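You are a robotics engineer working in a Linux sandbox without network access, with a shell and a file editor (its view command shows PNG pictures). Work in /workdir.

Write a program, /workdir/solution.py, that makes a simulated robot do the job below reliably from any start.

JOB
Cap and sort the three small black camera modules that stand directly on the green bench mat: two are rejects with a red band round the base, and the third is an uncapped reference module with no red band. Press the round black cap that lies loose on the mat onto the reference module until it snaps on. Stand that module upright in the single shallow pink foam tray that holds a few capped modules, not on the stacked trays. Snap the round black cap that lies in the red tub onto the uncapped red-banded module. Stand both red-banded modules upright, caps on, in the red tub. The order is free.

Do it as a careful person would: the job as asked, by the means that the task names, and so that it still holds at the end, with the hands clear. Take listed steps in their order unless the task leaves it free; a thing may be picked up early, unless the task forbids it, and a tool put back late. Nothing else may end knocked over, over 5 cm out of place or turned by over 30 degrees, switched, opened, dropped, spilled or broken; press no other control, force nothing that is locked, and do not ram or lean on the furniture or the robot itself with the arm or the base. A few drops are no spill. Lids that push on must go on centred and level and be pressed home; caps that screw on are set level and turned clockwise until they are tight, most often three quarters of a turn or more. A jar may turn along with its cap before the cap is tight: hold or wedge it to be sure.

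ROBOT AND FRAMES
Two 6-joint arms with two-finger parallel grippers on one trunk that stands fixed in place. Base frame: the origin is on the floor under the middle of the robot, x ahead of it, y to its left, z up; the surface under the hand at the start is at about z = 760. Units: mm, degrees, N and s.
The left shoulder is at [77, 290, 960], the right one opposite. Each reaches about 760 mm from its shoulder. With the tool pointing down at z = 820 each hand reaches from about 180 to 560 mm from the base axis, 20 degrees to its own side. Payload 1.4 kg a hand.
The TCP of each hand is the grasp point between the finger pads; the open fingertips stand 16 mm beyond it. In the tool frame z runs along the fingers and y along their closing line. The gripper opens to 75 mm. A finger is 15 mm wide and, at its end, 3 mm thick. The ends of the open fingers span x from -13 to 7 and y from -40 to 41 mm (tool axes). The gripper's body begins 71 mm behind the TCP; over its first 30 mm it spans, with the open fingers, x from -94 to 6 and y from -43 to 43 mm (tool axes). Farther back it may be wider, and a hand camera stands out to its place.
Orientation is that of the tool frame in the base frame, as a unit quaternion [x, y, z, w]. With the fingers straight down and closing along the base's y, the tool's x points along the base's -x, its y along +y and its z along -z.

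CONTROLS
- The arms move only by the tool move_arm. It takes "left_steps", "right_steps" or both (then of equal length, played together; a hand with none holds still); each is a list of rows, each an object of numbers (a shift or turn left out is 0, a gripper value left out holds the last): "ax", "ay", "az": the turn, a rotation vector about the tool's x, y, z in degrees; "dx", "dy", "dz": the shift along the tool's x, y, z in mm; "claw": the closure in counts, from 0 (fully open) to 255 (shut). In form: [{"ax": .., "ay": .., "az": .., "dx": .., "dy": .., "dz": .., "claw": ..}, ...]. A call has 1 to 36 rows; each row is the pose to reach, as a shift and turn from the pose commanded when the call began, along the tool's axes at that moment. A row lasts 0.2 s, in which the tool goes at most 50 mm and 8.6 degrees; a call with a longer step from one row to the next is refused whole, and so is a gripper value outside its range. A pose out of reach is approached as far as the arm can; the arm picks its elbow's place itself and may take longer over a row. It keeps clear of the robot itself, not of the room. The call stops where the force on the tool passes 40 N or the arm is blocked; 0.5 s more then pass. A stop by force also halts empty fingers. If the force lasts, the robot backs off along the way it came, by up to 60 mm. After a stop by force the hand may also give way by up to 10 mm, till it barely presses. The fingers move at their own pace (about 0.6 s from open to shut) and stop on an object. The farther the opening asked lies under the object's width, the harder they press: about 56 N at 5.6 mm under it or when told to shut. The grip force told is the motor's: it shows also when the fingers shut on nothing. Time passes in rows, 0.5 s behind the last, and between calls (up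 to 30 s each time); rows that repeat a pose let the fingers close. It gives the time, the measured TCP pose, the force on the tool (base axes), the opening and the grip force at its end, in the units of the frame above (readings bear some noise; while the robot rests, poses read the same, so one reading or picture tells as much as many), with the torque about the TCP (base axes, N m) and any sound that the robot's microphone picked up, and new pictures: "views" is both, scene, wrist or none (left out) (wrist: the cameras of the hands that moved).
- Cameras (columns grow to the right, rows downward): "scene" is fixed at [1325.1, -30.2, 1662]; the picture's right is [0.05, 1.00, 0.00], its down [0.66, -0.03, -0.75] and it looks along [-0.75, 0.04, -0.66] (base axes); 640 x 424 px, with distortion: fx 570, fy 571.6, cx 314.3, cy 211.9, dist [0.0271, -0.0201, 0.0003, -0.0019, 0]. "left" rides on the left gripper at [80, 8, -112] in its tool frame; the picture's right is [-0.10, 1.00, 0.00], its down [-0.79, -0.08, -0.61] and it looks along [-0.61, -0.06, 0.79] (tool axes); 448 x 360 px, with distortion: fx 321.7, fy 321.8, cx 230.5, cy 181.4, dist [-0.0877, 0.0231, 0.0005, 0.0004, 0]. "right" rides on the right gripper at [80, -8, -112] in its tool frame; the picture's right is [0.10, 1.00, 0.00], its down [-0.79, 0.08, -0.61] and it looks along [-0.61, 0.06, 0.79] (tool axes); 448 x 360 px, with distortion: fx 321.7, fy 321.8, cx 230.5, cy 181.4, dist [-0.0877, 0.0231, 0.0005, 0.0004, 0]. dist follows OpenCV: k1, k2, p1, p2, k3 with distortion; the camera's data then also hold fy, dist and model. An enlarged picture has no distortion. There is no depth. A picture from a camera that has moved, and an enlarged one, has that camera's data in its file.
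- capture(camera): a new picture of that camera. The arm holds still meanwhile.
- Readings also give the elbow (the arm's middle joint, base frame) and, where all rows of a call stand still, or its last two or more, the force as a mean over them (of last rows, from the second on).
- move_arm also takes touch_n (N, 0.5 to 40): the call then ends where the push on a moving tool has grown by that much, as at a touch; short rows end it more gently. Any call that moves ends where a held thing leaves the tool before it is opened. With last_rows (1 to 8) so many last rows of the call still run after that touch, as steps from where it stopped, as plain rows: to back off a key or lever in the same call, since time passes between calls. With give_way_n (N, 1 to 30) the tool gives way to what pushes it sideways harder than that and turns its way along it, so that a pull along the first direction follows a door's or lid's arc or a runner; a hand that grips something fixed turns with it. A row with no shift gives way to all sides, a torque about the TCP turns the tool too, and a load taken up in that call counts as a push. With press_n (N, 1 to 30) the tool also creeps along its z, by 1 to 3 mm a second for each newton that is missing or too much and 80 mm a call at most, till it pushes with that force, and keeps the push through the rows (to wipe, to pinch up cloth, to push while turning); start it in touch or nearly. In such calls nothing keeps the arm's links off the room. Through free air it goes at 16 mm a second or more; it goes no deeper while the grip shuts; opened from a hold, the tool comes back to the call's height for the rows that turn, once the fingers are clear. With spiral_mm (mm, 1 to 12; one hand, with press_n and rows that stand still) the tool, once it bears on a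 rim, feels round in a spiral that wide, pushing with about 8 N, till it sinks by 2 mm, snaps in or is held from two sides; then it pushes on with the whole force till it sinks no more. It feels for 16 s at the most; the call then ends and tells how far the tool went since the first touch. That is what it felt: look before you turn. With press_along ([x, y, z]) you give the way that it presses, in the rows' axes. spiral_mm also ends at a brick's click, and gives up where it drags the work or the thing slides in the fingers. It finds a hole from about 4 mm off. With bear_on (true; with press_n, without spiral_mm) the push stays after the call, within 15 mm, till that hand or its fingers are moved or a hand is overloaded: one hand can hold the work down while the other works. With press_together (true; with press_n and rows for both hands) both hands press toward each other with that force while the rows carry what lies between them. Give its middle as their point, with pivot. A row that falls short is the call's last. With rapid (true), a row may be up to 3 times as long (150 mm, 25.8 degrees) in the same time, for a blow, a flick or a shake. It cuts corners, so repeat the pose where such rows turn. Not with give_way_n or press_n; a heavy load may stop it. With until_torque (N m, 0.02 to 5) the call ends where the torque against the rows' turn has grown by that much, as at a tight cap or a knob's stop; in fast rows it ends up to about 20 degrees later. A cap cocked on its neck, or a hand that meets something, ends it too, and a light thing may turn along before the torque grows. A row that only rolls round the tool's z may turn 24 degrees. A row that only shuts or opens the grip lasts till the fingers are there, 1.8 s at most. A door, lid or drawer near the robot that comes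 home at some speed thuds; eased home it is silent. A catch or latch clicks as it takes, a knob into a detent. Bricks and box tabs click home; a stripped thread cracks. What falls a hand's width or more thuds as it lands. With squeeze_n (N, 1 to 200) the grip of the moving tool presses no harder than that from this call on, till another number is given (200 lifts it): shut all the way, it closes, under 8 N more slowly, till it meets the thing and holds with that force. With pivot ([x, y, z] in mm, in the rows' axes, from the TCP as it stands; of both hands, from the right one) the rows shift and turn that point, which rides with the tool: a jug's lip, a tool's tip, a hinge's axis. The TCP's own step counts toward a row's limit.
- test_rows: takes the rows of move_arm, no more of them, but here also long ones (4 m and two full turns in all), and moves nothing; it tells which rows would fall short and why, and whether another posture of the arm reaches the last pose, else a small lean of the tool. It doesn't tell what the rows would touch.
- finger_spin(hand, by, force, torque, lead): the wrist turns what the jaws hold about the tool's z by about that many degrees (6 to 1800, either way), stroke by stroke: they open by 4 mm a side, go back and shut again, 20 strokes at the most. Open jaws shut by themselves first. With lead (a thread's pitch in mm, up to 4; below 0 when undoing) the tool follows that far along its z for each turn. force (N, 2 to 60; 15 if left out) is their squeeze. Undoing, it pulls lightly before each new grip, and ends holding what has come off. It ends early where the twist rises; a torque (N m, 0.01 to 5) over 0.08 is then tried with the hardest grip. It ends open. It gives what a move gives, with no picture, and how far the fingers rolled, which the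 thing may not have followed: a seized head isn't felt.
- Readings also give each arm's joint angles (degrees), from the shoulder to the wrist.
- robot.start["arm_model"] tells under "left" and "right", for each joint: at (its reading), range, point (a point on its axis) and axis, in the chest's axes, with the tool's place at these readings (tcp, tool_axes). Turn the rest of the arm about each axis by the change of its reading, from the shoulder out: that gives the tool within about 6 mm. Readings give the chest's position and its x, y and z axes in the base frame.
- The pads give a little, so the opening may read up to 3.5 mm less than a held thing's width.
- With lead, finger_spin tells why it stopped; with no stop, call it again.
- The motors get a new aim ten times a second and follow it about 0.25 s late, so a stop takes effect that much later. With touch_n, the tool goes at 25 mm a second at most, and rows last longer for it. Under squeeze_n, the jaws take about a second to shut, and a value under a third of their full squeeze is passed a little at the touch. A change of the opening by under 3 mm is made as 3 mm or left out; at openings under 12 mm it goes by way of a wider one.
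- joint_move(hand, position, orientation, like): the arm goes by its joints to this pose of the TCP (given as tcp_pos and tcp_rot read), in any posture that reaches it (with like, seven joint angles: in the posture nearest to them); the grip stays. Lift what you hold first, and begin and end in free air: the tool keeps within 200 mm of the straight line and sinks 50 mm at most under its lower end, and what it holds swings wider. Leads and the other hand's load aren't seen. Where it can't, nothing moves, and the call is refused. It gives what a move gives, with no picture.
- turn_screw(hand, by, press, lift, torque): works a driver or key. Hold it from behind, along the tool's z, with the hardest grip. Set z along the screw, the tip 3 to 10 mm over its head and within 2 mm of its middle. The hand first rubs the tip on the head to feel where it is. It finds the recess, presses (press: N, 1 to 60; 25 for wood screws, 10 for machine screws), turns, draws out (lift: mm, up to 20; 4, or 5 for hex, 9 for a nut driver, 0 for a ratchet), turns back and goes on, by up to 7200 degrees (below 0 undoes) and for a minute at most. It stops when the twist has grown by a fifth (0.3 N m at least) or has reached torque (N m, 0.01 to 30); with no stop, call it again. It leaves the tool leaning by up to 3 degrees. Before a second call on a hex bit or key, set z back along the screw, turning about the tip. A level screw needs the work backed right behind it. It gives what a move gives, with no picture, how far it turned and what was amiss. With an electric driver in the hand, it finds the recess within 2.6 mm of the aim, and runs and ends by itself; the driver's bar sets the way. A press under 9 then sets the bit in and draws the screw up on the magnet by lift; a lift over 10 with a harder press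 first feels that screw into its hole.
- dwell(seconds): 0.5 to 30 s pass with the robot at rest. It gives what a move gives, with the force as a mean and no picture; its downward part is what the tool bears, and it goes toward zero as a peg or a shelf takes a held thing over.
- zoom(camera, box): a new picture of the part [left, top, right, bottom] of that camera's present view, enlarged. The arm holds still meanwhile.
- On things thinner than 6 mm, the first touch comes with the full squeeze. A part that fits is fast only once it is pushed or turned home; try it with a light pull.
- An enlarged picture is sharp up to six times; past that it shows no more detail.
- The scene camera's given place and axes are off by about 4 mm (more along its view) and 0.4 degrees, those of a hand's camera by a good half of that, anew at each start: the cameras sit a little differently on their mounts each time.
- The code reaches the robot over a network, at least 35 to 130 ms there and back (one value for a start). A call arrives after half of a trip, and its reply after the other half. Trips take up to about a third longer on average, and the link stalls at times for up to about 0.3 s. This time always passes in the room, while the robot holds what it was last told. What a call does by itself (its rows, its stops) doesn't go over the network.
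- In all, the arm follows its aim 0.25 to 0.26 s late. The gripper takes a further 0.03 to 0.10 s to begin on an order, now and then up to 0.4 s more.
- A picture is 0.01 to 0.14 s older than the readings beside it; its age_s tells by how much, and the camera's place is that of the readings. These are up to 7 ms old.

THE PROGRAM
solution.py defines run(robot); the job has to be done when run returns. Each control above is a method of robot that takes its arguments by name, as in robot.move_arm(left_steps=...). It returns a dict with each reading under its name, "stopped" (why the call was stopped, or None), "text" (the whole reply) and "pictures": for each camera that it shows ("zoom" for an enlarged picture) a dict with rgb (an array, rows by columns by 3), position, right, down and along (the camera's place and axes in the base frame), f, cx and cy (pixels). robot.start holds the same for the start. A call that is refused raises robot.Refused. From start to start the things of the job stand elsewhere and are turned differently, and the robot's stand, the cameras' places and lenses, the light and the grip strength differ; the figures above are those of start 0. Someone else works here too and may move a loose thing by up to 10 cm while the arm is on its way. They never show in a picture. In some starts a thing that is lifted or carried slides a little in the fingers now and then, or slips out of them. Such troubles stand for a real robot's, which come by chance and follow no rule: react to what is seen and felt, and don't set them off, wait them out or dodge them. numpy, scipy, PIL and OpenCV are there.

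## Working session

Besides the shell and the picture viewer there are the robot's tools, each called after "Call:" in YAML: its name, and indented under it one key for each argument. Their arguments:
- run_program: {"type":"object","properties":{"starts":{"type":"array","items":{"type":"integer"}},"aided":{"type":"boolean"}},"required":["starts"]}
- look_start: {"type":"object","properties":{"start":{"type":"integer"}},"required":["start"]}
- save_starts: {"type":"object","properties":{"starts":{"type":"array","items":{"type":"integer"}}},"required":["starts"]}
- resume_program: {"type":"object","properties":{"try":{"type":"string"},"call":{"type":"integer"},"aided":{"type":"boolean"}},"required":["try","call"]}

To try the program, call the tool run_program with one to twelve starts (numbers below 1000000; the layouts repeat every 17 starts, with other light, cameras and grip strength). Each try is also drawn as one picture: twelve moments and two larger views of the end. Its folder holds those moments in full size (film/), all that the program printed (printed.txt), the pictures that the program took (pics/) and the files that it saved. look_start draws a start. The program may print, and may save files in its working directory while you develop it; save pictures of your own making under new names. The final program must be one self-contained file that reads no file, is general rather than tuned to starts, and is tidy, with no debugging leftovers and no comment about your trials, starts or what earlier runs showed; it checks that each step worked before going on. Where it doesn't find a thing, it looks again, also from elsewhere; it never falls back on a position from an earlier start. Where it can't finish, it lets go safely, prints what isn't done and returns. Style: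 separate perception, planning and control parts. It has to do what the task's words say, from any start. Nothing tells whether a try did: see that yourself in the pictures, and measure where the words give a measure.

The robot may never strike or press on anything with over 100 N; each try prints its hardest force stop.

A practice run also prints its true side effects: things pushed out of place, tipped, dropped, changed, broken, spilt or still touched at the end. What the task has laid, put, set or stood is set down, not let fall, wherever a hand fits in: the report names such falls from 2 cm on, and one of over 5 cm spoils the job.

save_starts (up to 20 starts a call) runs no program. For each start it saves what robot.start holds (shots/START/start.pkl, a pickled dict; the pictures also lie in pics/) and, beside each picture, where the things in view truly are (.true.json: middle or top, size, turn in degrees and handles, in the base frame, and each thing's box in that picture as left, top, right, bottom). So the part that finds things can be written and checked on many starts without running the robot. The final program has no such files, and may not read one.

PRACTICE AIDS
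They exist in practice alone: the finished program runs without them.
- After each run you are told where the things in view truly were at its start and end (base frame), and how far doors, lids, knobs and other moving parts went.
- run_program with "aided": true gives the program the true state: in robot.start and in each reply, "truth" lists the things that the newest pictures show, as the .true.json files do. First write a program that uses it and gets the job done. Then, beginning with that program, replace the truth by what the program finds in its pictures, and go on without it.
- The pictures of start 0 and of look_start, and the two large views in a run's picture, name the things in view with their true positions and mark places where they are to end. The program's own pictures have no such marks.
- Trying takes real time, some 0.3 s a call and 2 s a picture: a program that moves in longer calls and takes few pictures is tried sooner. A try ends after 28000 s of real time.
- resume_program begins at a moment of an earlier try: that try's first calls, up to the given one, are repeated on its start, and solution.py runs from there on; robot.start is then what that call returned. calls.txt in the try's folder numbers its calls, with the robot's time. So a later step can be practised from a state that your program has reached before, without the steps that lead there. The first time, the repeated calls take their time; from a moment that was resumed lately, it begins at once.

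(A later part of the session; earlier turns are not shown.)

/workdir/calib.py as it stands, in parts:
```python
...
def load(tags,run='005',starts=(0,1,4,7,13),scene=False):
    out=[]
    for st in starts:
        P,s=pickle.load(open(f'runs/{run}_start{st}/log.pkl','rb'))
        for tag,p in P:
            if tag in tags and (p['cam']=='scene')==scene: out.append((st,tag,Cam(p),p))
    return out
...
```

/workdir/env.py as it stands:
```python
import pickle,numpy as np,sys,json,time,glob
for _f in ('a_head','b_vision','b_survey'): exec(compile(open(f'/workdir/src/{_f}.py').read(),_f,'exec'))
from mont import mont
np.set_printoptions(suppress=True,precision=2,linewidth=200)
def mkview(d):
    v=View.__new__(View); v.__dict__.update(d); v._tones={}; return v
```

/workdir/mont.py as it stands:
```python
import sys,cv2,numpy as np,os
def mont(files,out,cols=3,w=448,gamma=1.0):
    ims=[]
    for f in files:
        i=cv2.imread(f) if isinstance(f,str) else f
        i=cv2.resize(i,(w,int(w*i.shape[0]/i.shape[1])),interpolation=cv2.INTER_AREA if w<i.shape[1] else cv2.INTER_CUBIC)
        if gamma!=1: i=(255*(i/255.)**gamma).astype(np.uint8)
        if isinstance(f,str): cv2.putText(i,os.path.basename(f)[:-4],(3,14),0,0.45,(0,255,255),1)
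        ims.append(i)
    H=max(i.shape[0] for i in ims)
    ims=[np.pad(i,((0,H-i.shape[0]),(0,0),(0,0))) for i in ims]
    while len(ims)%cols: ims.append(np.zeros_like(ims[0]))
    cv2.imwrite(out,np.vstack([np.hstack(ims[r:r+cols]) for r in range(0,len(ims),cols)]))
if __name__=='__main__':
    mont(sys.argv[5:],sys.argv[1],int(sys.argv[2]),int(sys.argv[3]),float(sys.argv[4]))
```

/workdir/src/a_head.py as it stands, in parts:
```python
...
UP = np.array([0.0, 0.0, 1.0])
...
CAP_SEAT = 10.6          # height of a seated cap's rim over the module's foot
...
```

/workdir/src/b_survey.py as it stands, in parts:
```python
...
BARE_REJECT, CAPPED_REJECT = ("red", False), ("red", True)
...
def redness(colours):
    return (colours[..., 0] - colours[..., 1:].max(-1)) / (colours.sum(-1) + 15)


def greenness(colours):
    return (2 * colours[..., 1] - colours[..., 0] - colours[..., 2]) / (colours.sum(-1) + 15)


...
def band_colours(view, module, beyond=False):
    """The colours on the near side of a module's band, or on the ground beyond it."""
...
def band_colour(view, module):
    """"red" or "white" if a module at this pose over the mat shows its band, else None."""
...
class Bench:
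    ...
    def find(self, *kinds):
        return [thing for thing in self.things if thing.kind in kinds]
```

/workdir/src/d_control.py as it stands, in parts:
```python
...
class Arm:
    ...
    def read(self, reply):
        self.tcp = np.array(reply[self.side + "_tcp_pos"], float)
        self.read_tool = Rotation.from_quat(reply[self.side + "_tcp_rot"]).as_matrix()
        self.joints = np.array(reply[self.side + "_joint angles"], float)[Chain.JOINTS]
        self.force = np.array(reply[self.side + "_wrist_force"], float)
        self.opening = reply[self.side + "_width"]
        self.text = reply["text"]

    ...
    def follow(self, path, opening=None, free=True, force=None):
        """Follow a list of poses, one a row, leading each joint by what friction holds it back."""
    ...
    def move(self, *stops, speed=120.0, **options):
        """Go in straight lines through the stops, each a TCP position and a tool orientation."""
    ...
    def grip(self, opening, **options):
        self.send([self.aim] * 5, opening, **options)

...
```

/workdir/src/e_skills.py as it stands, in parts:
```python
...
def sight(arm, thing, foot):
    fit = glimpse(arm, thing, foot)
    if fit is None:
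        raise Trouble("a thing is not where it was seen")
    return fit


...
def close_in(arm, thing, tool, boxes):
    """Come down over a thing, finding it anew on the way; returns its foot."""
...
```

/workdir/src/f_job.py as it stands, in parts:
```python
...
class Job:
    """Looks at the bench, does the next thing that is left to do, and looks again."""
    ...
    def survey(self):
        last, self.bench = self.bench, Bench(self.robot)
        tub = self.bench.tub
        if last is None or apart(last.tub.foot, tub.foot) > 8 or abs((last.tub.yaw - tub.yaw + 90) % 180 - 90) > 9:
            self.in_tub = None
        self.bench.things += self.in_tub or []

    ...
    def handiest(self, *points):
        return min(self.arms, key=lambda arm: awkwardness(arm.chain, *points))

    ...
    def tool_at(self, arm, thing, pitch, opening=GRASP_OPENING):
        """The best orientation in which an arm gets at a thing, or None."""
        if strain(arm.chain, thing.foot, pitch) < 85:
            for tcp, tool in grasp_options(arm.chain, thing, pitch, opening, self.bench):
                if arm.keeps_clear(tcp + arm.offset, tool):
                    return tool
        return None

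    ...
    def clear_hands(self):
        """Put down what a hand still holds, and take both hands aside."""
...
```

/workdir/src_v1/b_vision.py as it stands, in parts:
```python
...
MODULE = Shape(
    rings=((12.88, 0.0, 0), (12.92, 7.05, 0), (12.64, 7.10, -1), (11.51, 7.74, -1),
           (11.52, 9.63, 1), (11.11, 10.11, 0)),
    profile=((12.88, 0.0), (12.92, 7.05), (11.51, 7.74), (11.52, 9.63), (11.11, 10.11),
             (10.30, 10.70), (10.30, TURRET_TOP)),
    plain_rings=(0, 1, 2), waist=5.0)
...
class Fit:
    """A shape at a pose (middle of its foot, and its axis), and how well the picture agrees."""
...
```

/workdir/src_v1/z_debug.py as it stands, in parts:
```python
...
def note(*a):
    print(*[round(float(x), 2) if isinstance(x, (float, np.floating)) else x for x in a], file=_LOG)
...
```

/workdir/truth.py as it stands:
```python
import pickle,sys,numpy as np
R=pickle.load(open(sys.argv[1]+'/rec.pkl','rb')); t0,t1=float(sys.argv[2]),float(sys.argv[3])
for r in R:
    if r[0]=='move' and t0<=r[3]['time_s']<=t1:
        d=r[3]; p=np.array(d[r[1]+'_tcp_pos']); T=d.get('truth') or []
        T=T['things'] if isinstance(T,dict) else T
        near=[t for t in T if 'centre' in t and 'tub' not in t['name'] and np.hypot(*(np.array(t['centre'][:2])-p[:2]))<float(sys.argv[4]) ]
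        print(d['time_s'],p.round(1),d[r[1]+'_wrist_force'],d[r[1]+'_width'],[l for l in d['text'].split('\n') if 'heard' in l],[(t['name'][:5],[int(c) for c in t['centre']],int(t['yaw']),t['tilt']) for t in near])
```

View /tmp/v.png

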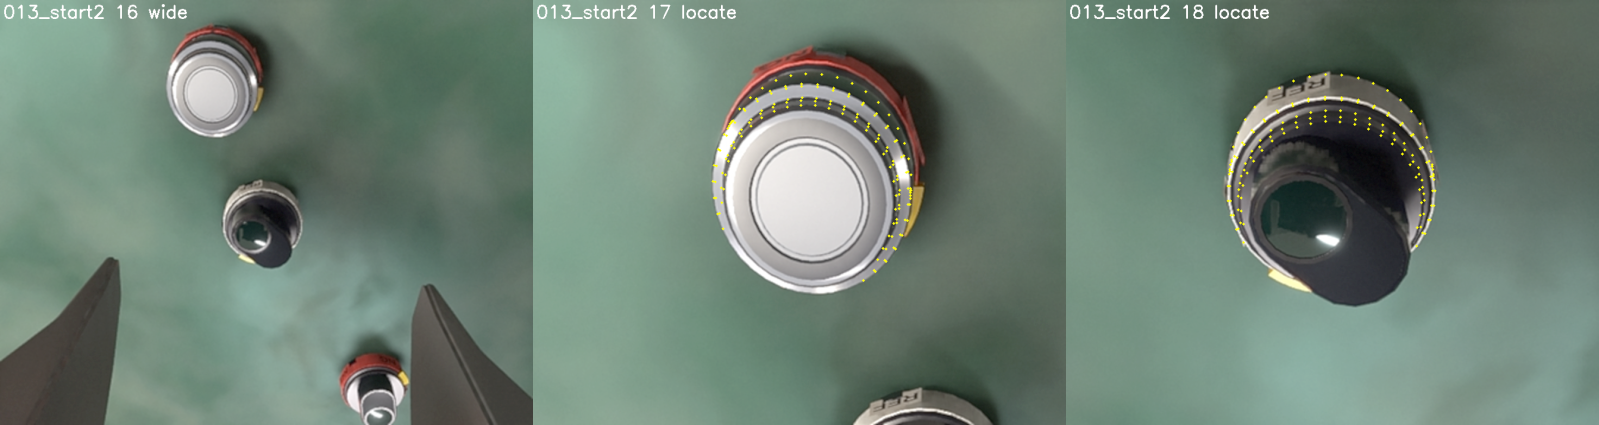

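```bash
cd /workdir && cat > t_band.py <<'EOF'
exec(open('/workdir/env.py').read())
import re
rows=[]
for run in sorted(glob.glob('runs/01[0-3]_start*')):
    try: R=pickle.load(open(run+'/rec.pkl','rb'))
    except Exception as e: continue
    prev=''
    for l in open(run+'/dbg.txt'):
        if l.startswith('   locate'):
            w=l.split(); kind=(w[1],w[2]=='True'); i=int(w[-1]); sc=float(w[-3])
            if sc<0.3: continue
            _,tag,d,kw=R[i]; v=mkview(d); f=kw['a']
            foot=f['foot']-(CAP_SEAT*f['axis'] if f['shape']=='CAP' else 0)
            if foot[2]>772: continue
            m=Fit(MODULE,foot,f['axis'])
            b,a=band_colours(v,m),band_colours(v,m,True)
            mb,ma=np.median(b,(0,1)),np.median(a,(0,1))
            rows.append((run[5:],i,kind,sc,w[-2],mb,ma,np.median(greenness(b)),np.median(greenness(a)),np.median(redness(b))))
pickle.dump(rows,open('/tmp/band.pkl','wb'))
import collections
for kind in set(r[2] for r in rows):
    S=[r for r in rows if r[2]==kind and r[8]>0.02]
    print(kind,len(S),collections.Counter(r[4] for r in S))
    for name,f in (('minratio',lambda r:r[5].min()/r[6].min()),('sumratio',lambda r:r[5].sum()/r[6].sum()),('green',lambda r:r[7]),('greenratio',lambda r:r[7]/r[8]),('matgreen',lambda r:r[8]),('red',lambda r:r[9])):
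        print('   ',name,np.quantile([f(r) for r in S],[0,.02,.1,.5,.9,.98,1]))
EOF
python t_band.py
```

```text
('red', False) 41 Counter({'red': 40, 'white': 1})
    minratio [0.22 0.24 0.35 0.51 0.98 1.61 1.64]
    sumratio [0.45 0.45 0.58 0.9  1.52 2.52 2.57]
    green [-0.38 -0.38 -0.36 -0.34 -0.32 -0.24 -0.  ]
    greenratio [-3.19 -3.19 -3.07 -2.31 -1.56 -1.14 -0.05]
    matgreen [0.08 0.1  0.12 0.14 0.2  0.25 0.25]
    red [-0.04  0.25  0.34  0.37  0.4   0.41  0.41]
('None', True) 98 Counter({'None': 98})
    minratio [0.32 0.49 0.57 0.72 0.78 0.84 0.98]
    sumratio [0.37 0.55 0.61 0.74 0.81 0.83 0.94]
    green [0.14 0.14 0.16 0.2  0.23 0.25 0.25]
    greenratio [0.9  0.91 1.   1.13 1.32 1.36 1.53]
    matgreen [0.13 0.13 0.14 0.16 0.2  0.22 0.23]
    red [-0.17 -0.17 -0.15 -0.13 -0.09 -0.09 -0.08]
('white', True) 98 Counter({'white': 98})
    minratio [1.67 1.86 2.09 2.88 4.33 6.68 7.54]
    sumratio [1.6  1.68 1.83 2.55 3.4  5.39 5.84]
    green [-0.02 -0.02 -0.01  0.01  0.02  0.03  0.04]
    greenratio [-0.23 -0.13 -0.06  0.08  0.13  0.17  0.27]
    matgreen [0.07 0.08 0.1  0.14 0.19 0.21 0.24]
    red [-0.01 -0.01 -0.01  0.    0.02  0.05  0.06]
('red', True) 82 Counter({'red': 82})
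    minratio [0.29 0.32 0.35 0.44 0.69 0.81 0.95]
    sumratio [0.58 0.59 0.64 0.77 1.1  1.37 1.5 ]
    green [-0.39 -0.38 -0.38 -0.36 -0.34 -0.32 -0.28]
    greenratio [-3.07 -3.05 -2.79 -2.52 -2.16 -1.82 -1.76]
    matgreen [0.12 0.12 0.13 0.14 0.17 0.19 0.2 ]
    red [0.33 0.34 0.36 0.39 0.4  0.42 0.42]
('white', False) 55 Counter({'white': 41, 'None': 14})
    minratio [0.41 0.41 0.43 2.47 3.12 3.47 3.57]
    sumratio [0.39 0.4  0.42 2.3  2.61 2.88 2.96]
    green [-0.01 -0.01 -0.01  0.02  0.09  0.1   0.1 ]
    greenratio [-0.18 -0.11 -0.04  0.11  0.7   0.73  0.75]
    matgreen [0.05 0.1  0.13 0.14 0.16 0.18 0.19]
    red [-0.06 -0.05 -0.04  0.    0.02  0.04  0.04]
```

```bash
cd /workdir && python - <<'EOF'
import pickle,numpy as np
np.set_printoptions(suppress=True,precision=2)
rows=pickle.load(open('/tmp/band.pkl','rb'))
for r in rows:
    if r[2]==('white',False) and r[4]=='None' and r[1]<40 or r[2]==('red',False) and r[4]!='red': print(r)
EOF
cat > t_band2.py <<'EOF'
exec(open('/workdir/env.py').read())
import re,collections
rows=collections.defaultdict(list)
for run in sorted(glob.glob('runs/01[0-3]_start*')):
    try: R=pickle.load(open(run+'/rec.pkl','rb'))
    except Exception as e: continue
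    for l in open(run+'/dbg.txt'):
        if l.startswith('   ident'):
            w=l.split(); i=int(w[-1]); cs,ms=float(w[-5]),float(w[-4])
            _,tag,d,kw=R[i]; v=mkview(d)
            if max(cs,ms)<0.2: continue
            f=kw['a'] if cs>0.8*ms else kw['b']
            foot=f['foot']-(CAP_SEAT*f['axis'] if f['shape']=='CAP' else 0)
            m=Fit(MODULE,foot,UP)
            b,a=band_colours(v,m),band_colours(v,m,True)
            mb,ma=np.median(b,(0,1)),np.median(a,(0,1))
            rows[(f['shape'],band_colour(v,m),v.eye[2]>1500)].append((mb.min()/ma.min(),np.median(greenness(b)),np.median(greenness(b))/np.median(greenness(a)),np.median(redness(b))))
for k,S in rows.items():
    print(k,len(S)); print(np.quantile(S,[0,.05,.5,.95,1],axis=0).T)
EOF
python t_band2.py
```

```text
('013_start1', 130, ('red', False), 0.35, 'None', array([41.57, 40.72, 41.92], dtype=float32), array([31.5 , 32.14, 28.56], dtype=float32), np.float32(-0.018611636), np.float32(0.0054687895), np.float32(0.0061744284))
('013_start12', 232, ('red', False), 0.35, 'white', array([56.12, 57.44, 61.53], dtype=float32), array([35.37, 37.02, 37.14], dtype=float32), np.float32(-0.013191737), np.float32(0.0028326535), np.float32(-0.030750567))
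('013_start2', 17, ('white', False), 0.44, 'None', array([29.51, 35.13, 28.4 ], dtype=float32), array([66.45, 86.31, 73.05], dtype=float32), np.float32(0.095763996), np.float32(0.13372542), np.float32(-0.042311467))
('013_start2', 18, ('white', False), 0.59, 'None', array([67.22, 65.27, 58.33], dtype=float32), array([43.53, 57.03, 47.7 ], dtype=float32), np.float32(0.018782865), np.float32(0.16194558), np.float32(0.01674204))
('013_start2', 36, ('white', False), 0.44, 'None', array([26.14, 31.34, 25.04], dtype=float32), array([60.12, 78.89, 66.85], dtype=float32), np.float32(0.09694916), np.float32(0.13528448), np.float32(-0.045539416))
('013_start2', 37, ('white', False), 0.56, 'None', array([70.5 , 69.09, 62.19], dtype=float32), array([45.31, 60.22, 49.73], dtype=float32), np.float32(0.022289146), np.float32(0.16208467), np.float32(0.013491956))
('013_start8', 163, ('red', False), 0.37, 'white', array([28.75, 31.1 , 34.22], dtype=float32), array([17.49, 21.66, 21.71], dtype=float32), np.float32(-0.0040971898), np.float32(0.07771088), np.float32(-0.042857617))
('CAP', 'red', np.True_) 48
[[ 0.77  0.81  0.87  1.02  1.03]
 [-0.41 -0.41 -0.4  -0.38 -0.37]
 [-3.18 -3.09 -2.61 -2.36 -2.34]
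 [ 0.4   0.4   0.42  0.43  0.44]]
('MODULE', 'red', np.True_) 39
[[ 0.78  0.78  0.83  0.96  0.98]
 [-0.42 -0.42 -0.39 -0.35 -0.35]
 [-2.9  -2.88 -2.53 -2.33 -1.81]
 [ 0.37  0.37  0.42  0.44  0.44]]
('CAP', None, np.True_) 23
[[ 0.85  0.89  0.9   1.    1.01]
 [ 0.11  0.11  0.14  0.15  0.15]
 [ 0.91  0.91  1.02  1.04  1.2 ]
 [-0.1  -0.1  -0.08 -0.07 -0.06]]
('MODULE', 'white', np.True_) 23
[[ 3.09  3.1   3.3   4.77  4.86]
 [-0.   -0.    0.01  0.02  0.02]
 [-0.01 -0.    0.06  0.07  0.09]
 [-0.01 -0.    0.01  0.01  0.02]]
('CAP', 'white', np.True_) 11
[[ 3.13  3.17  3.69  4.05  4.1 ]
 [-0.   -0.   -0.    0.02  0.02]
 [-0.02 -0.02 -0.01  0.1   0.1 ]
 [-0.   -0.    0.02  0.02  0.02]]
('CAP', 'red', np.False_) 64
[[ 0.59  0.67  0.78  1.04  1.04]
 [-0.43 -0.43 -0.41 -0.38 -0.37]
 [-4.21 -3.61 -2.84 -2.44 -2.31]
 [ 0.39  0.39  0.43  0.46  0.47]]
('MODULE', 'red', np.False_) 44
[[ 0.68  0.69  0.79  1.05  1.07]
 [-0.43 -0.43 -0.41 -0.39 -0.39]
 [-3.85 -3.79 -2.68 -1.94 -1.88]
 [ 0.4   0.4   0.43  0.47  0.47]]
('CAP', None, np.False_) 14
[[ 0.85  0.88  0.93  1.02  1.12]
 [ 0.11  0.11  0.15  0.24  0.24]
 [ 0.79  0.86  1.06  1.29  1.38]
 [-0.14 -0.14 -0.09 -0.04 -0.04]]
('MODULE', 'white', np.False_) 13
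[[ 2.73  2.98  3.49  4.38  5.  ]
 [-0.01 -0.    0.    0.03  0.03]
 [-0.03 -0.01  0.02  0.15  0.15]
 [-0.03 -0.01  0.    0.04  0.04]]
('CAP', 'white', np.False_) 11
[[ 2.7   2.73  3.16  3.98  4.28]
 [-0.01 -0.    0.    0.02  0.02]
 [-0.03 -0.02  0.02  0.14  0.15]
 [-0.03 -0.01  0.01  0.04  0.04]]
```

```bash
cd /workdir && grep -h "out of reach" runs/*/dbg.txt | cut -c1-260 | sort | uniq | shuf -n 6 --random-source=solution.py; grep -c "pop" runs/01[0-3]*/dbg.txt | grep -v ":0"; grep -n -B9 -A4 "pop" runs/013_start9/dbg.txt | cut -c1-200; python truth.py runs/013_start9 150 160 40
```

```text
   !! 97.5 ["left hand out of reach, approached as far as the arm can: row 1 (row 1: the arm would meet the robot's body; short by 3.0 mm and 0.0 degrees)"] None
SETBACK the left arm stopped short: out of reach
   !! 116.2 ["left hand out of reach, approached as far as the arm can: row 1 (row 1: the arm would meet the robot's body; short by 5.0 mm and 0.0 degrees)"] None
   !! 77.5 ["left hand out of reach, approached as far as the arm can: row 4 (row 4: the arm would meet the robot's body; short by 16.0 mm and 2.0 degrees)"] None
runs/012_start4/dbg.txt:1
runs/013_start12/dbg.txt:3
runs/013_start9/dbg.txt:1
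179-   round [ 296.5 -235.5  760. ] [([273.0, -259.0, 767.0], ('red', True))]
180-    mv r 150.2 [ 298.4 -149.8  840.6] err [ 0.7 -0.7 -0. ] [ 0.1 -0.  -0.1] F [-3.2 -2.8  0.6] w 74.9
181-   locate red True [ 300.19 -148.07  763.21] off [-0.67  0.07  0.57] tilt [0.81 0.16] 0.5 red 164
182-   offset [-0.08 -7.83  3.24] lean [ 1.44  0.83 -0.02]
183-    mv r 151.7 [ 301.3 -147.9  821.2] err [-0.6  0.3  0.2] [ 0.1 -0.1  0.3] F [-0.2 -0.8  1.3] w 42.1
184-   locate red True [ 301.29 -148.18  763.02] off [ 0.   -0.32 -0.21] tilt [-0.   -0.12] 0.48 red 166
185-    mv r 153.6 [ 301.3 -148.3  788.1] err [-0.3  0.4  0.4] [ 0.  -0.1  0. ] F [-0.1  0.   1.1] w 42.1
186-   locate red True [ 301.28 -148.71  762.35] off [-0.01 -0.41 -0.68] tilt [-0.17 -0.15] 0.55 red 168
187-   grasp miss [-0.74  0.43 -1.05]
188:   !! 155.6 ['heard: pop'] None
189-    mv r 156.8 [ 300.8 -148.5  817.9] err [-0.5 -0.9 -0.3] [-0.1  0.1  0.1] F [-0.5  0.8 -2. ] w 24.1
190-   locate red True [ 300.36 -149.6   792.23] off [0.31 0.52 0.78] tilt [ 0.4  -0.21] 0.48 red 171
191-   hold [ 0.18 -0.2  25.37] [ 0.01 -0.01 -1.  ] 24.1
192-    mv r 158.1 [ 300.3 -149.4  834.4] err [-0.9 -0.1  0.1] [-0.1  0.1  0.2] F [-0.3  0.2 -4.2] w 24.1
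150.2 [ 299.1 -150.5  840.6] [-3.2, -2.8, 0.6] 74.9 [] [('red-b', [300, -150, 770], -90, 0), ('round', [300, -150, 777], -90, 0)]
151.7 [ 300.7 -147.6  821.4] [-0.2, -0.8, 1.3] 42.1 [] [('red-b', [300, -150, 770], -90, 0), ('round', [300, -150, 777], -90, 0)]
153.6 [ 301.  -147.9  788.5] [-0.1, 0.0, 1.1] 42.1 [] [('red-b', [300, -150, 770], -90, 0), ('round', [300, -150, 777], -90, 0)]
155.6 [ 300.8 -148.5  787.9] [0.7, 1.9, 2.4] 24.1 ['heard: pop'] [('red-b', [299, -150, 770], -91, 0), ('round', [299, -150, 777], -91, 0)]
156.8 [ 300.3 -149.4  817.6] [-0.5, 0.8, -2.0] 24.1 [] [('red-b', [299, -151, 799], -91, 0), ('round', [299, -151, 806], -91, 0)]
158.1 [ 299.4 -149.5  834.5] [-0.3, 0.2, -4.2] 24.1 [] [('red-b', [298, -151, 816], -91, 0), ('round', [298, -151, 823], -91, 0)]
```

```bash
cd /workdir && grep -n -B7 -A3 "pop" runs/013_start12/dbg.txt | cut -c1-170 | head -40; grep -n -B6 -A3 "pop" runs/012_start4/dbg.txt | cut -c1-170; python truth.py runs/013_start12 0 400 30 | grep -B2 -A1 pop | cut -c1-200 | head -12
```

```text
44-    mv l 43.9 [322.4  89.2 785.5] err [0.3 0.2 1.4] [-0.   0.1 -0.1] F [ 1.6 -0.5  5.5] w 24.5
45-   press 1 [-1.67  0.82 11.05] [ 1.6 -0.5  5.5]
46-    mv l 44.9 [322.4  89.2 785.5] err [-0.1 -0.2  1. ] [ 0.1  0.1 -0.1] F [ 1.3 -0.8  6.6] w 24.5
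47-   press 4 [-2.06  0.44 10.64] [ 1.3 -0.8  6.6]
48-   !! 45.9 ['heard: snap'] None
49-    mv l 45.9 [322.4  89.2 785.5] err [0.1 0.2 0.1] [ 0.1 -0.   0.1] F [-0.9  1.5  8.6] w 24.5
50-   press 7 [-1.83  0.84  9.74] [-0.9  1.5  8.6]
51:   !! 46.9 ['heard: pop'] None
52-    mv l 46.9 [322.4  89.2 786.5] err [-0.3  1.1  1.4] [-0.1  0.3 -0. ] F [ 2.6 -2.2  0.9] w 24.5
53-    mv l 48.0 [322.1  90.3 817.9] err [-0.5  0.1  0. ] [ 0.3  0.  -0.1] F [ 0.4 -0.3 -2.6] w 24.5
54-   locate white True [321.63  89.75 792.15] off [0.09 0.13 0.2 ] tilt [-0.03  0.17] 0.65 None 47
--
82-    mv l 73.8 [318.   91.8 785. ] err [-0.2  0.1  2. ] [-0.1 -0.   0. ] F [-0.9  1.9  4.6] w 24.5
83-   press 1 [-2.59  1.59 11.58] [-0.9  1.9  4.6]
84-    mv l 74.8 [318.   91.8 785. ] err [-0.2 -0.1  1.6] [-0.  -0.1  0. ] F [-1.7  3.5  7.5] w 24.5
85-   press 4 [-2.58  1.42 11.17] [-1.7  3.5  7.5]
86-   !! 75.8 ['heard: snap'] None
87-    mv l 75.8 [318.   91.8 785. ] err [-0.2 -0.2  0.6] [-0.1 -0.   0. ] F [ 0.2 -0.3  9.2] w 24.5
88-   press 7 [-2.59  1.29 10.18] [ 0.2 -0.3  9.2]
89:   !! 76.8 ['heard: pop'] None
90-    mv l 76.8 [318.   91.8 786. ] err [1.3 0.9 2.3] [0.1 0.2 0.1] F [-1.7  1.1  1.8] w 24.5
91-    mv l 78.0 [319.3  92.7 818.3] err [ 0.2 -0.9  0.8] [ 0.3  0.  -0. ] F [ 0.3  0.  -2.2] w 24.5
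92-   locate white True [319.96  91.66 793.05] off [ 0.38  0.27 -0.47] tilt [-0.14  0.05] 0.64 None 75
--
123-    mv l 100.2 [315.6  93.5 785.3] err [-0.3  0.3 -1.1] [-0.   0.1  0.1] F [ 0.6  0.2 19.2] w 24.5
124-   press 19 [-1.58  0.98  8.48] [ 0.6  0.2 19.2]
125-    mv l 101.2 [315.6  93.5 785.3] err [-0.6 -0.4 -1.4] [ 0.1  0.3 -0.1] F [ 2.4 -0.6 20.6] w 24.5
126-   press 22 [-1.93  0.33  8.18] [ 2.4 -0.6 20.6]
127-   !! 102.3 ['heard: snap'] None
128-    mv l 102.3 [315.6  93.5 785.3] err [ 0.   1.  -1.5] [ 0.  -0.1  0.1] F [ 2.  -1.9 22.3] w 24.5
129-   press 25 [-1.24  1.7   8.08] [ 2.  -1.9 22.3]
130:   !! 103.5 ['heard: pop'] None
131-    mv l 103.5 [315.6  93.5 786.3] err [-0.5 -0.1  2.3] [-0.   0.1  0.1] F [-1.1  1.2 -0.9] w 24.5
132-    mv l 104.7 [315.1  93.4 818.6] err [-0.3  0.4 -0.2] [-0.  -0.1 -0. ] F [ 0.3  0.3 -2.3] w 24.5
133-   locate white True [315.43  93.27 792.8 ] off [0.42 0.2  0.29] tilt [0.14 0.44] 0.66 None 102
299-    mv r 285.5 [298.3 -96.  820.9] err [ 0.8 -0.1  0.8] [-0.   0.1 -0.2] F [ 0.4 -0.1  2. ] w 42.2
300-   locate red True [298.89 -95.59 762.15] off [ 0.57  0.42 -0.73] tilt [ 0.27 -0.09] 0.43 red 282
301-   offset [-2.91  1.34  2.15] lean [ 0.23 -1.18 -0.02]
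302-    mv r 287.4 [299.2 -95.7 787.3] err [-0.2 -0.2 -0.1] [0.2 0.  0.3] F [-0.4 -0.7  1.8] w 42.2
303-   locate red True [299.12 -95.73 761.71] off [-0.05 -0.05 -0.44] tilt [-0.19 -0.31] 0.45 red 284
304-   grasp miss [ 0.2  -0.05 -0.39]
305:   !! 289.6 ['heard: pop'] None
306-   !! 290.7 ['heard: snap'] None
307-    mv r 290.7 [298.7 -95.9 816.8] err [-0.4 -0.1 -1.6] [-0.2  0.2 -0. ] F [ 4.1  2.7 -2.4] w 23.6
308-   locate red True [298.79 -95.74 790.16] off [0.35 0.13 0.45] tilt [ 0.57 -0.22] 0.41 red 287
44.9 [322.3  89.  786.5] [1.3, -0.8, 6.6] 24.5 [] [('refer', [325, 98, 770], -119, 0), ('round', [325, 99, 778], -110, 0)]
45.9 [322.5  89.4 785.6] [-0.9, 1.5, 8.6] 24.5 ['heard: snap'] [('refer', [325, 98, 770], -119, 0), ('round', [325, 98, 777], -110, 0)]
46.9 [322.1  90.3 787.9] [2.6, -2.2, 0.9] 24.5 ['heard: pop'] [('refer', [325, 99, 770], -119, 0), ('round', [324, 99, 778], -110, 0)]
48.0 [321.6  90.4 817.9] [0.4, -0.3, -2.6] 24.5 [] [('refer', [323, 100, 770], -119, 0), ('round', [324, 99, 808], -110, 0)]
--
74.8 [317.8  91.7 786.6] [-1.7, 3.5, 7.5] 24.5 [] [('refer', [321, 101, 770], -119, 0), ('round', [321, 101, 778], -110, 0)]
75.8 [317.8  91.6 785.6] [0.2, -0.3, 9.2] 24.5 ['heard: snap'] [('refer', [321, 101, 770], -119, 0), ('round', [321, 101, 777], -110, 1)]
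76.8 [319.3  92.7 788.3] [-1.7, 1.1, 1.8] 24.5 ['heard: pop'] [('refer', [321, 101, 770], -119, 0), ('round', [321, 101, 779], -110, 0)]
78.0 [319.5  91.8 819.1] [0.3, 0.0, -2.2] 24.5 [] [('refer', [320, 102, 770], -119, 0), ('round', [322, 101, 809], -110, 1)]
--
101.2 [315.   93.1 783.9] [2.4, -0.6, 20.6] 24.5 [] [('refer', [318, 103, 770], -120, 0), ('round', [318, 103, 777], -111, 1)]
102.3 [315.6  94.5 783.8] [2.0, -1.9, 22.3] 24.5 ['heard: snap'] [('refer', [318, 103, 770], -120, 0), ('round', [318, 103, 777], -110, 0)]
```

```bash
cd /workdir && head -3 runs/013_start12/calls.txt | cut -c1-200; grep -nE " (4[3-8])\.[0-9]" runs/013_start12/calls.txt | cut -c1-160 | head; echo; grep -E " (15[3-6])\.[0-9]" runs/013_start9/calls.txt | cut -c1-160 | head -8; cat src/x_exp2.py | head -30
```

```text
1 1.8 s move_arm
2 4.2 s move_arm
3 4.2 s capture
44:44 43.0 s move_arm
45:45 43.9 s move_arm
46:46 44.9 s move_arm
47:47 45.9 s move_arm
48:48 46.9 s move_arm
49:49 48.0 s move_arm
50:50 48.1 s zoom

183 153.6 s move_arm
184 153.6 s zoom
185 155.6 s move_arm
186 156.8 s move_arm
187 156.8 s zoom
def prepare(arm, P):
    tool = tool_axes(arm.chain.bearing(P))
    arm.move((P + UP * 120, tool))
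    arm.move((P + UP * 55, tool), opening=42)
    v = arm.look(arm.tcp + arm.tool[:, 2] * 8, 30)
    arm.mount, sc = fit_fingers(v, arm.tcp, arm.tool, arm.opening)
    note("fingers", arm.mount, sc, keep("fingers", v))
    return tool

def see(arm, shape, P, rad=20):
    v = arm.look(P + UP * 8, rad + 16); f = fit_part(v, Fit(shape, P, UP), rad)
    note("see", f.foot, np.degrees(f.axis[:2]), f.score, keep("see", v, a=f))
    return f


def pair(arm, held, M, yaw, tag=""):
    g = Fit(CAP, arm.tcp + arm.tool @ held[0], arm.tool @ held[1])
    v = arm.look((g.foot + M) / 2 + UP * 5, 24)
    c = fit_part(v, g, 4); m = fit_part(v, Fit(MODULE, M, UP), 6, behind=c, axis_error=0.1)
    B = np.c_[heading(yaw), heading(yaw + 90), UP]
    note("pair", tag, "rel", (c.foot - m.foot) @ B, "in tool", (c.foot - arm.tcp) @ arm.tool, "tilt", np.degrees(c.axis @ B)[:2], "M", m.foot, c.score, m.score, "F", arm.force[2], keep("pair", v, a=c, b=m))
    return c, m

def run(robot):
    T = truth_things(robot.start)
    L, R = Arm(robot, "left"), Arm(robot, "right")
    R.move((np.array([300, -330, 950.]), tool_axes(0)))
    arm = L
    tool = prepare(arm, T["ref"]); yaw = arm.chain.bearing(T["ref"])
    M = arm.level_by(see(arm, MODULE, T["ref"])); arm.move((M + UP * 48, tool))
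```

```bash
cd /workdir && cat > solution.py <<'EOF'
import numpy as np
def line(r,tag):
    T=r.get('truth') or []
    T=T['things'] if isinstance(T,dict) else T
    p=np.array(r['left_tcp_pos'])
    near=[t for t in T if 'centre' in t and 'tub' not in t['name'] and np.hypot(*(np.array(t['centre'][:2])-p[:2]))<30]
    print(tag,r['left_tcp_pos'],r['left_wrist_force'],r['left_width'],[l for l in r['text'].split('\n') if 'heard' in l],[(t['name'][:3],t['centre'],t['tilt']) for t in near])
def run(robot):
    line(robot.start,'start')
    for k in range(14):
        line(robot.move_arm(left_steps=[{"dz":-1.0},{"dz":-2.0}]),k)
EOF
```

```text
(no output)
```

Call:
resume_program:
  try: "013_start12"
  call: 47
  aided: true

```text
start 12: the program ran to its end; ended at 60 s after 14 calls; force stops 0; side effects: reference module/cap is still touched; picture: runs/014_start12/film.png
truly, at the start (base frame, mm): reference module middle [327.0, 98.0, 770.0], turned -118.0 degrees; foam work tray top [650.0, 149.0, 768.0], turned -90.0 degrees; red-banded reject module middle [381.0, -25.0, 770.0], turned -28.0 degrees; reject tub top [306.0, -191.0, 763.0], turned -152.0 degrees; red-banded reject module middle [300.0, -50.0, 770.0], turned -90.0 degrees; round cap middle [300.0, -50.0, 777.0], turned -90.0 degrees; round cap middle [360.0, 200.0, 766.0], turned -90.0 degrees; round cap middle [306.0, -191.0, 770.0], turned -152.0 degrees; reject tub middle [306.0, -191.0, 777.0], turned -152.0 degrees; round cap middle [507.0, -1.0, 785.0], turned 80.0 degrees; camera module middle [507.0, -1.0, 778.0], turned 80.0 degrees; round cap middle [514.0, 34.0, 785.0], turned -150.0 degrees; camera module middle [514.0, 34.0, 778.0], turned -150.0 degrees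; round cap middle [539.0, -3.0, 785.0], turned -140.0 degrees; camera module middle [539.0, -3.0, 778.0], turned -140.0 degrees; round cap middle [548.0, 42.0, 785.0], turned -145.0 degrees
truly, at the end (base frame, mm): reference module middle [318.0, 104.0, 770.0], turned -120.0 degrees; foam work tray top [650.0, 149.0, 768.0], turned -90.0 degrees; red-banded reject module middle [381.0, -25.0, 770.0], turned -28.0 degrees; reject tub top [306.0, -191.0, 763.0], turned -152.0 degrees; red-banded reject module middle [300.0, -50.0, 770.0], turned -90.0 degrees; round cap middle [318.0, 104.0, 781.0], turned -110.0 degrees; round cap middle [300.0, -50.0, 777.0], turned -90.0 degrees; round cap middle [514.0, 34.0, 785.0], turned -150.0 degrees; camera module middle [514.0, 34.0, 778.0], turned -150.0 degrees; round cap middle [507.0, -1.0, 785.0], turned 80.0 degrees; camera module middle [507.0, -1.0, 778.0], turned 80.0 degrees; round cap middle [306.0, -191.0, 770.0], turned -152.0 degrees; reject tub middle [306.0, -191.0, 777.0], turned -152.0 degrees; round cap middle [548.0, 42.0, 785.0], turned -145.0 degrees; camera module middle [548.0, 42.0, 778.0], turned -145.0 degrees; round cap middle [539.0, -3.0, 785.0], turned -140.0 degrees
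start [322.5, 89.5, 785.5] [-0.9, 0.4, 8.9] 24.5 ['heard: snap'] [('ref', [325.0, 98.0, 770.0], 0), ('rou', [325.0, 98.0, 777.0], 0)]
0 [322.6, 89.7, 785.8] [1.1, 0.1, 7.6] 24.5 [] [('ref', [325.0, 98.0, 770.0], 0), ('rou', [325.0, 98.0, 777.0], 0)]
1 [322.7, 89.9, 785.8] [-0.7, 0.7, 8.0] 24.5 [] [('ref', [325.0, 98.0, 770.0], 0), ('rou', [325.0, 98.0, 777.0], 0)]
2 [322.7, 89.9, 786.0] [0.8, -1.6, 5.5] 24.5 [] [('ref', [325.0, 98.0, 770.0], 0), ('rou', [325.0, 98.0, 777.0], 0)]
3 [322.7, 90.0, 785.9] [0.0, 0.3, 5.8] 24.5 [] [('ref', [325.0, 98.0, 770.0], 0), ('rou', [325.0, 98.0, 777.0], 0)]
4 [322.4, 90.0, 786.1] [-0.3, 1.0, 4.7] 24.5 [] [('ref', [325.0, 98.0, 770.0], 0), ('rou', [325.0, 98.0, 777.0], 0)]
5 [322.3, 90.3, 786.3] [-0.2, -0.2, 3.4] 24.5 [] [('ref', [325.0, 98.0, 770.0], 0), ('rou', [325.0, 99.0, 777.0], 0)]
6 [322.2, 90.6, 786.8] [1.2, -1.1, 3.0] 24.5 [] [('ref', [325.0, 98.0, 770.0], 0), ('rou', [325.0, 99.0, 777.0], 0)]
7 [322.2, 90.7, 786.9] [1.6, -0.5, 1.2] 24.5 [] [('ref', [325.0, 99.0, 770.0], 0), ('rou', [325.0, 99.0, 777.0], 0)]
8 [320.8, 91.1, 787.9] [-0.1, 1.6, -0.1] 24.5 ['heard: pop'] [('ref', [324.0, 99.0, 770.0], 0), ('rou', [324.0, 100.0, 778.0], 0)]
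9 [319.4, 93.2, 788.3] [1.2, -1.3, 0.4] 24.5 [] [('ref', [322.0, 101.0, 770.0], 0), ('rou', [322.0, 101.0, 779.0], 1)]
10 [317.8, 94.3, 789.0] [3.0, -2.7, -2.5] 24.5 [] [('ref', [320.0, 102.0, 770.0], 0), ('rou', [320.0, 102.0, 779.0], 1)]
11 [317.3, 94.7, 789.1] [1.5, -1.2, -1.8] 24.5 [] [('ref', [320.0, 103.0, 770.0], 0), ('rou', [320.0, 103.0, 779.0], 1)]
12 [316.2, 95.0, 790.1] [2.5, -2.2, -1.8] 24.5 [] [('ref', [319.0, 103.0, 770.0], 0), ('rou', [318.0, 103.0, 780.0], 2)]
13 [315.2, 95.8, 791.2] [0.9, -1.3, -1.9] 24.5 [] [('ref', [318.0, 104.0, 770.0], 0), ('rou', [318.0, 104.0, 781.0], 2)]
```

```bash
cd /workdir && grep -n "press\|snap\|pop" runs/013_start12/dbg.txt | sed -n '14,60p' | cut -c1-120; python - <<'EOF'
s=open('/workdir/solution.py').read()
s=s[:s.index('def run')]+'''def run(robot):
    line(robot.start,'start')
    for k in range(3):
        line(robot.move_arm(left_steps=[{"dz":4.0,"dx":-1.5},{"dz":8.0,"dx":-3}]),k)
    for k in range(3):
        line(robot.move_arm(left_steps=[{"dz":-4.0,"dx":1.5},{"dz":-8.0,"dx":3}]),k)
    for k in range(5):
        line(robot.move_arm(left_steps=[{"dz":-3.0},{"dz":-6.0}]),k)
'''
open('/workdir/solution.py','w').write(s)
EOF
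```

```text
118:   press 10 [-1.53  0.93  9.38] [-1.1  1.8 12.5]
120:   press 13 [-1.06  1.24  9.28] [-1.4  0.7 14.4]
122:   press 16 [-1.78  0.58  8.98] [-2.8  2.  15.9]
124:   press 19 [-1.58  0.98  8.48] [ 0.6  0.2 19.2]
126:   press 22 [-1.93  0.33  8.18] [ 2.4 -0.6 20.6]
127:   !! 102.3 ['heard: snap'] None
129:   press 25 [-1.24  1.7   8.08] [ 2.  -1.9 22.3]
130:   !! 103.5 ['heard: pop'] None
134:SETBACK the cap does not snap on
188:   press 1 [-1.17  0.12 11.34] [-0.6  0.4  4.1]
190:   press 4 [-1.13  0.27 10.94] [-2.7  2.5  6.7]
191:   !! 153.9 ['heard: snap'] None
193:   press 7 [-1.17 -0.18  9.74] [-0.4  1.7  9.2]
284:   press 1 [-0.44 -0.02 10.66] [3.5 3.1 1. ]
286:   press 4 [ 0.06 -0.52 10.26] [6.1 6.2 4.2]
288:   press 7 [-0.88  0.31  9.86] [2.3 2.4 6. ]
290:   press 10 [-0.2  -0.74  9.26] [-2.1 -1.1 11.8]
291:   !! 242.7 ['heard: snap'] None
293:   press 13 [-0.6  -0.94  8.36] [-1.9 -0.6 13.2]
```

Call:
resume_program:
  try: "013_start12"
  call: 47
  aided: true

```text
start 12: the program ran to its end; ended at 57 s after 11 calls; force stops 0; side effects: reference module is still touched; reference module/cap is still touched; picture: runs/015_start12/film.png
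truly, at the start (base frame, mm): reference module middle [327.0, 98.0, 770.0], turned -118.0 degrees; foam work tray top [650.0, 149.0, 768.0], turned -90.0 degrees; red-banded reject module middle [381.0, -25.0, 770.0], turned -28.0 degrees; reject tub top [306.0, -191.0, 763.0], turned -152.0 degrees; red-banded reject module middle [300.0, -50.0, 770.0], turned -90.0 degrees; round cap middle [300.0, -50.0, 777.0], turned -90.0 degrees; round cap middle [360.0, 200.0, 766.0], turned -90.0 degrees; round cap middle [306.0, -191.0, 770.0], turned -152.0 degrees; reject tub middle [306.0, -191.0, 777.0], turned -152.0 degrees; round cap middle [507.0, -1.0, 785.0], turned 80.0 degrees; camera module middle [507.0, -1.0, 778.0], turned 80.0 degrees; round cap middle [514.0, 34.0, 785.0], turned -150.0 degrees; camera module middle [514.0, 34.0, 778.0], turned -150.0 degrees; round cap middle [539.0, -3.0, 785.0], turned -140.0 degrees; camera module middle [539.0, -3.0, 778.0], turned -140.0 degrees; round cap middle [548.0, 42.0, 785.0], turned -145.0 degrees
truly, at the end (base frame, mm): reference module middle [317.0, 105.0, 777.0], turned -119.0 degrees; foam work tray top [650.0, 149.0, 768.0], turned -90.0 degrees; red-banded reject module middle [381.0, -25.0, 770.0], turned -28.0 degrees; reject tub top [306.0, -191.0, 763.0], turned -152.0 degrees; red-banded reject module middle [300.0, -50.0, 770.0], turned -90.0 degrees; round cap middle [317.0, 105.0, 783.0], turned -110.0 degrees; round cap middle [300.0, -50.0, 777.0], turned -90.0 degrees; round cap middle [514.0, 34.0, 785.0], turned -150.0 degrees; camera module middle [514.0, 34.0, 778.0], turned -150.0 degrees; round cap middle [507.0, -1.0, 785.0], turned 80.0 degrees; camera module middle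 [507.0, -1.0, 778.0], turned 80.0 degrees; round cap middle [306.0, -191.0, 770.0], turned -152.0 degrees; reject tub middle [306.0, -191.0, 777.0], turned -152.0 degrees; round cap middle [548.0, 42.0, 785.0], turned -145.0 degrees; camera module middle [548.0, 42.0, 778.0], turned -145.0 degrees; round cap middle [539.0, -3.0, 785.0], turned -140.0 degrees
start [322.5, 89.5, 785.5] [-0.9, 0.4, 8.9] 24.5 ['heard: snap'] [('ref', [325.0, 98.0, 770.0], 0), ('rou', [325.0, 98.0, 777.0], 0)]
0 [323.4, 90.3, 784.4] [-3.8, 2.4, 15.1] 24.5 [] [('ref', [325.0, 98.0, 770.0], 0), ('rou', [325.0, 98.0, 777.0], 0)]
1 [323.4, 89.7, 784.1] [-4.3, 2.3, 17.6] 24.5 [] [('ref', [325.0, 98.0, 770.0], 0), ('rou', [325.0, 98.0, 777.0], 1)]
2 [323.6, 89.7, 783.5] [-3.6, 3.3, 21.8] 24.5 [] [('ref', [325.0, 98.0, 770.0], 0), ('rou', [325.0, 98.0, 777.0], 1)]
0 [323.4, 89.5, 784.1] [1.9, -1.4, 18.7] 24.5 [] [('ref', [325.0, 98.0, 770.0], 0), ('rou', [325.0, 98.0, 777.0], 0)]
1 [323.3, 89.7, 784.5] [4.0, -1.6, 13.1] 24.5 [] [('ref', [325.0, 98.0, 770.0], 0), ('rou', [325.0, 98.0, 777.0], 0)]
2 [323.3, 90.2, 785.4] [3.9, -3.2, 9.2] 24.5 [] [('ref', [325.0, 98.0, 770.0], 0), ('rou', [325.0, 99.0, 777.0], 1)]
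0 [322.9, 89.8, 785.7] [2.3, -2.9, 7.1] 24.5 [] [('ref', [325.0, 99.0, 770.0], 0), ('rou', [325.0, 99.0, 777.0], 1)]
1 [322.7, 90.3, 786.2] [3.9, -2.7, 3.8] 24.5 [] [('ref', [325.0, 99.0, 770.0], 1), ('rou', [325.0, 99.0, 777.0], 1)]
2 [322.4, 90.9, 786.7] [2.3, -1.9, 0.6] 24.5 [] [('ref', [325.0, 99.0, 770.0], 1), ('rou', [325.0, 99.0, 777.0], 1)]
3 [317.1, 95.3, 787.8] [3.0, -1.5, -2.7] 24.5 [] [('ref', [319.0, 103.0, 771.0], 1), ('rou', [319.0, 103.0, 778.0], 1)]
4 [314.6, 95.9, 793.2] [1.5, -1.1, -2.0] 24.5 [] [('ref', [317.0, 105.0, 777.0], 1), ('rou', [317.0, 105.0, 783.0], 1)]
```

```bash
cd /workdir && cat build.sh && cat > src/x_pop.py <<'EOF'
def heard(arm):
    return [w for l in arm.text.split("\n") if "heard" in l for w in l.replace(",", " ").split()[1:]]
def _run(robot):
    job = Job(robot); job.clear_hands(); job.survey()
    thing = job.bench.find(CAPPED_REJECT)[0]
    arm = job.handiest(thing.foot)
    rng = np.random.default_rng(1)
    tool = job.tool_at(arm, thing, 0)
    foot = close_in(arm, thing, tool, job.bench.boxes); z0 = foot[2]
    for k in range(24):
        tip = (8.5, 10, 11.5, 13)[k % 4]; sq = (200, 20)[k // 4 % 2]
        goal = np.r_[foot[:2], z0 + tip + 16] + rng.uniform(-1.5, 1.5) * tool[:, 1]
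        arm.move((goal + 12 * UP, tool), (goal, tool), speed=40, free=False)
        arm.grip(0, squeeze_n=sq); h1 = heard(arm); w = arm.opening; real = arm.tcp[2] - 16 - z0; here = arm.tcp
        arm.move((arm.tcp + 12 * UP, arm.tool), speed=60); h2 = heard(arm)
        arm.move((here - 4 * UP, tool), speed=40, free=False); h3 = heard(arm)
        h4 = []
        if "pop" in h1 + h2 + h3 and (h1 + h2 + h3)[-1] == "pop":
            arm.grip(0, squeeze_n=200)
            for f in (8, 16, 24, 30):
                arm.follow([(here, tool)] * 2, free=False, force=-f * UP); h4 += heard(arm)
            arm.follow([(here, tool)] * 2, free=False); h4 += heard(arm)
        arm.follow([(arm.tcp + 0.3 * UP, arm.tool)], free=False); h5 = heard(arm)
        arm.grip(42, squeeze_n=200); h5 += heard(arm)
        note("EXP", k, "tip", real, "sq", sq, "w", w, h1, h2, h3, h4, h5)
        arm.move((arm.tcp + 25 * UP, arm.tool), speed=60)
        foot = sight(arm, thing, foot).foot
EOF
./build.sh src/x_pop.py; tail -40 solution.py | head -12
```

```text
#!/bin/sh
cd /workdir/src; cat a_head.py b_vision.py b_survey.py c_chain.py c_plan.py d_control.py e_skills.py f_job.py "$@" z_debug.py > ../solution.py


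def run(robot):
    Job(robot).run()
import pickle
np.set_printoptions(suppress=True, precision=2, linewidth=200)
_LOG = open("dbg.txt", "w", buffering=1)
_REC = []
def note(*a):
    print(*[round(float(x), 2) if isinstance(x, (float, np.floating)) else x for x in a], file=_LOG)
def log_move(arm, reply):
    extra = [l for l in reply["text"].split("\n") if not l.startswith(("left_", "right_", "chest", "time_s")) and "joints allow" not in l]cat: src/x_pop.py: No such file or directory
```

```bash
cd /workdir && sed -i 's/^def _run(robot):/def run(robot):/' src/x_pop.py && ./build.sh x_pop.py && grep -c "def run" solution.py
```

```text
4
```

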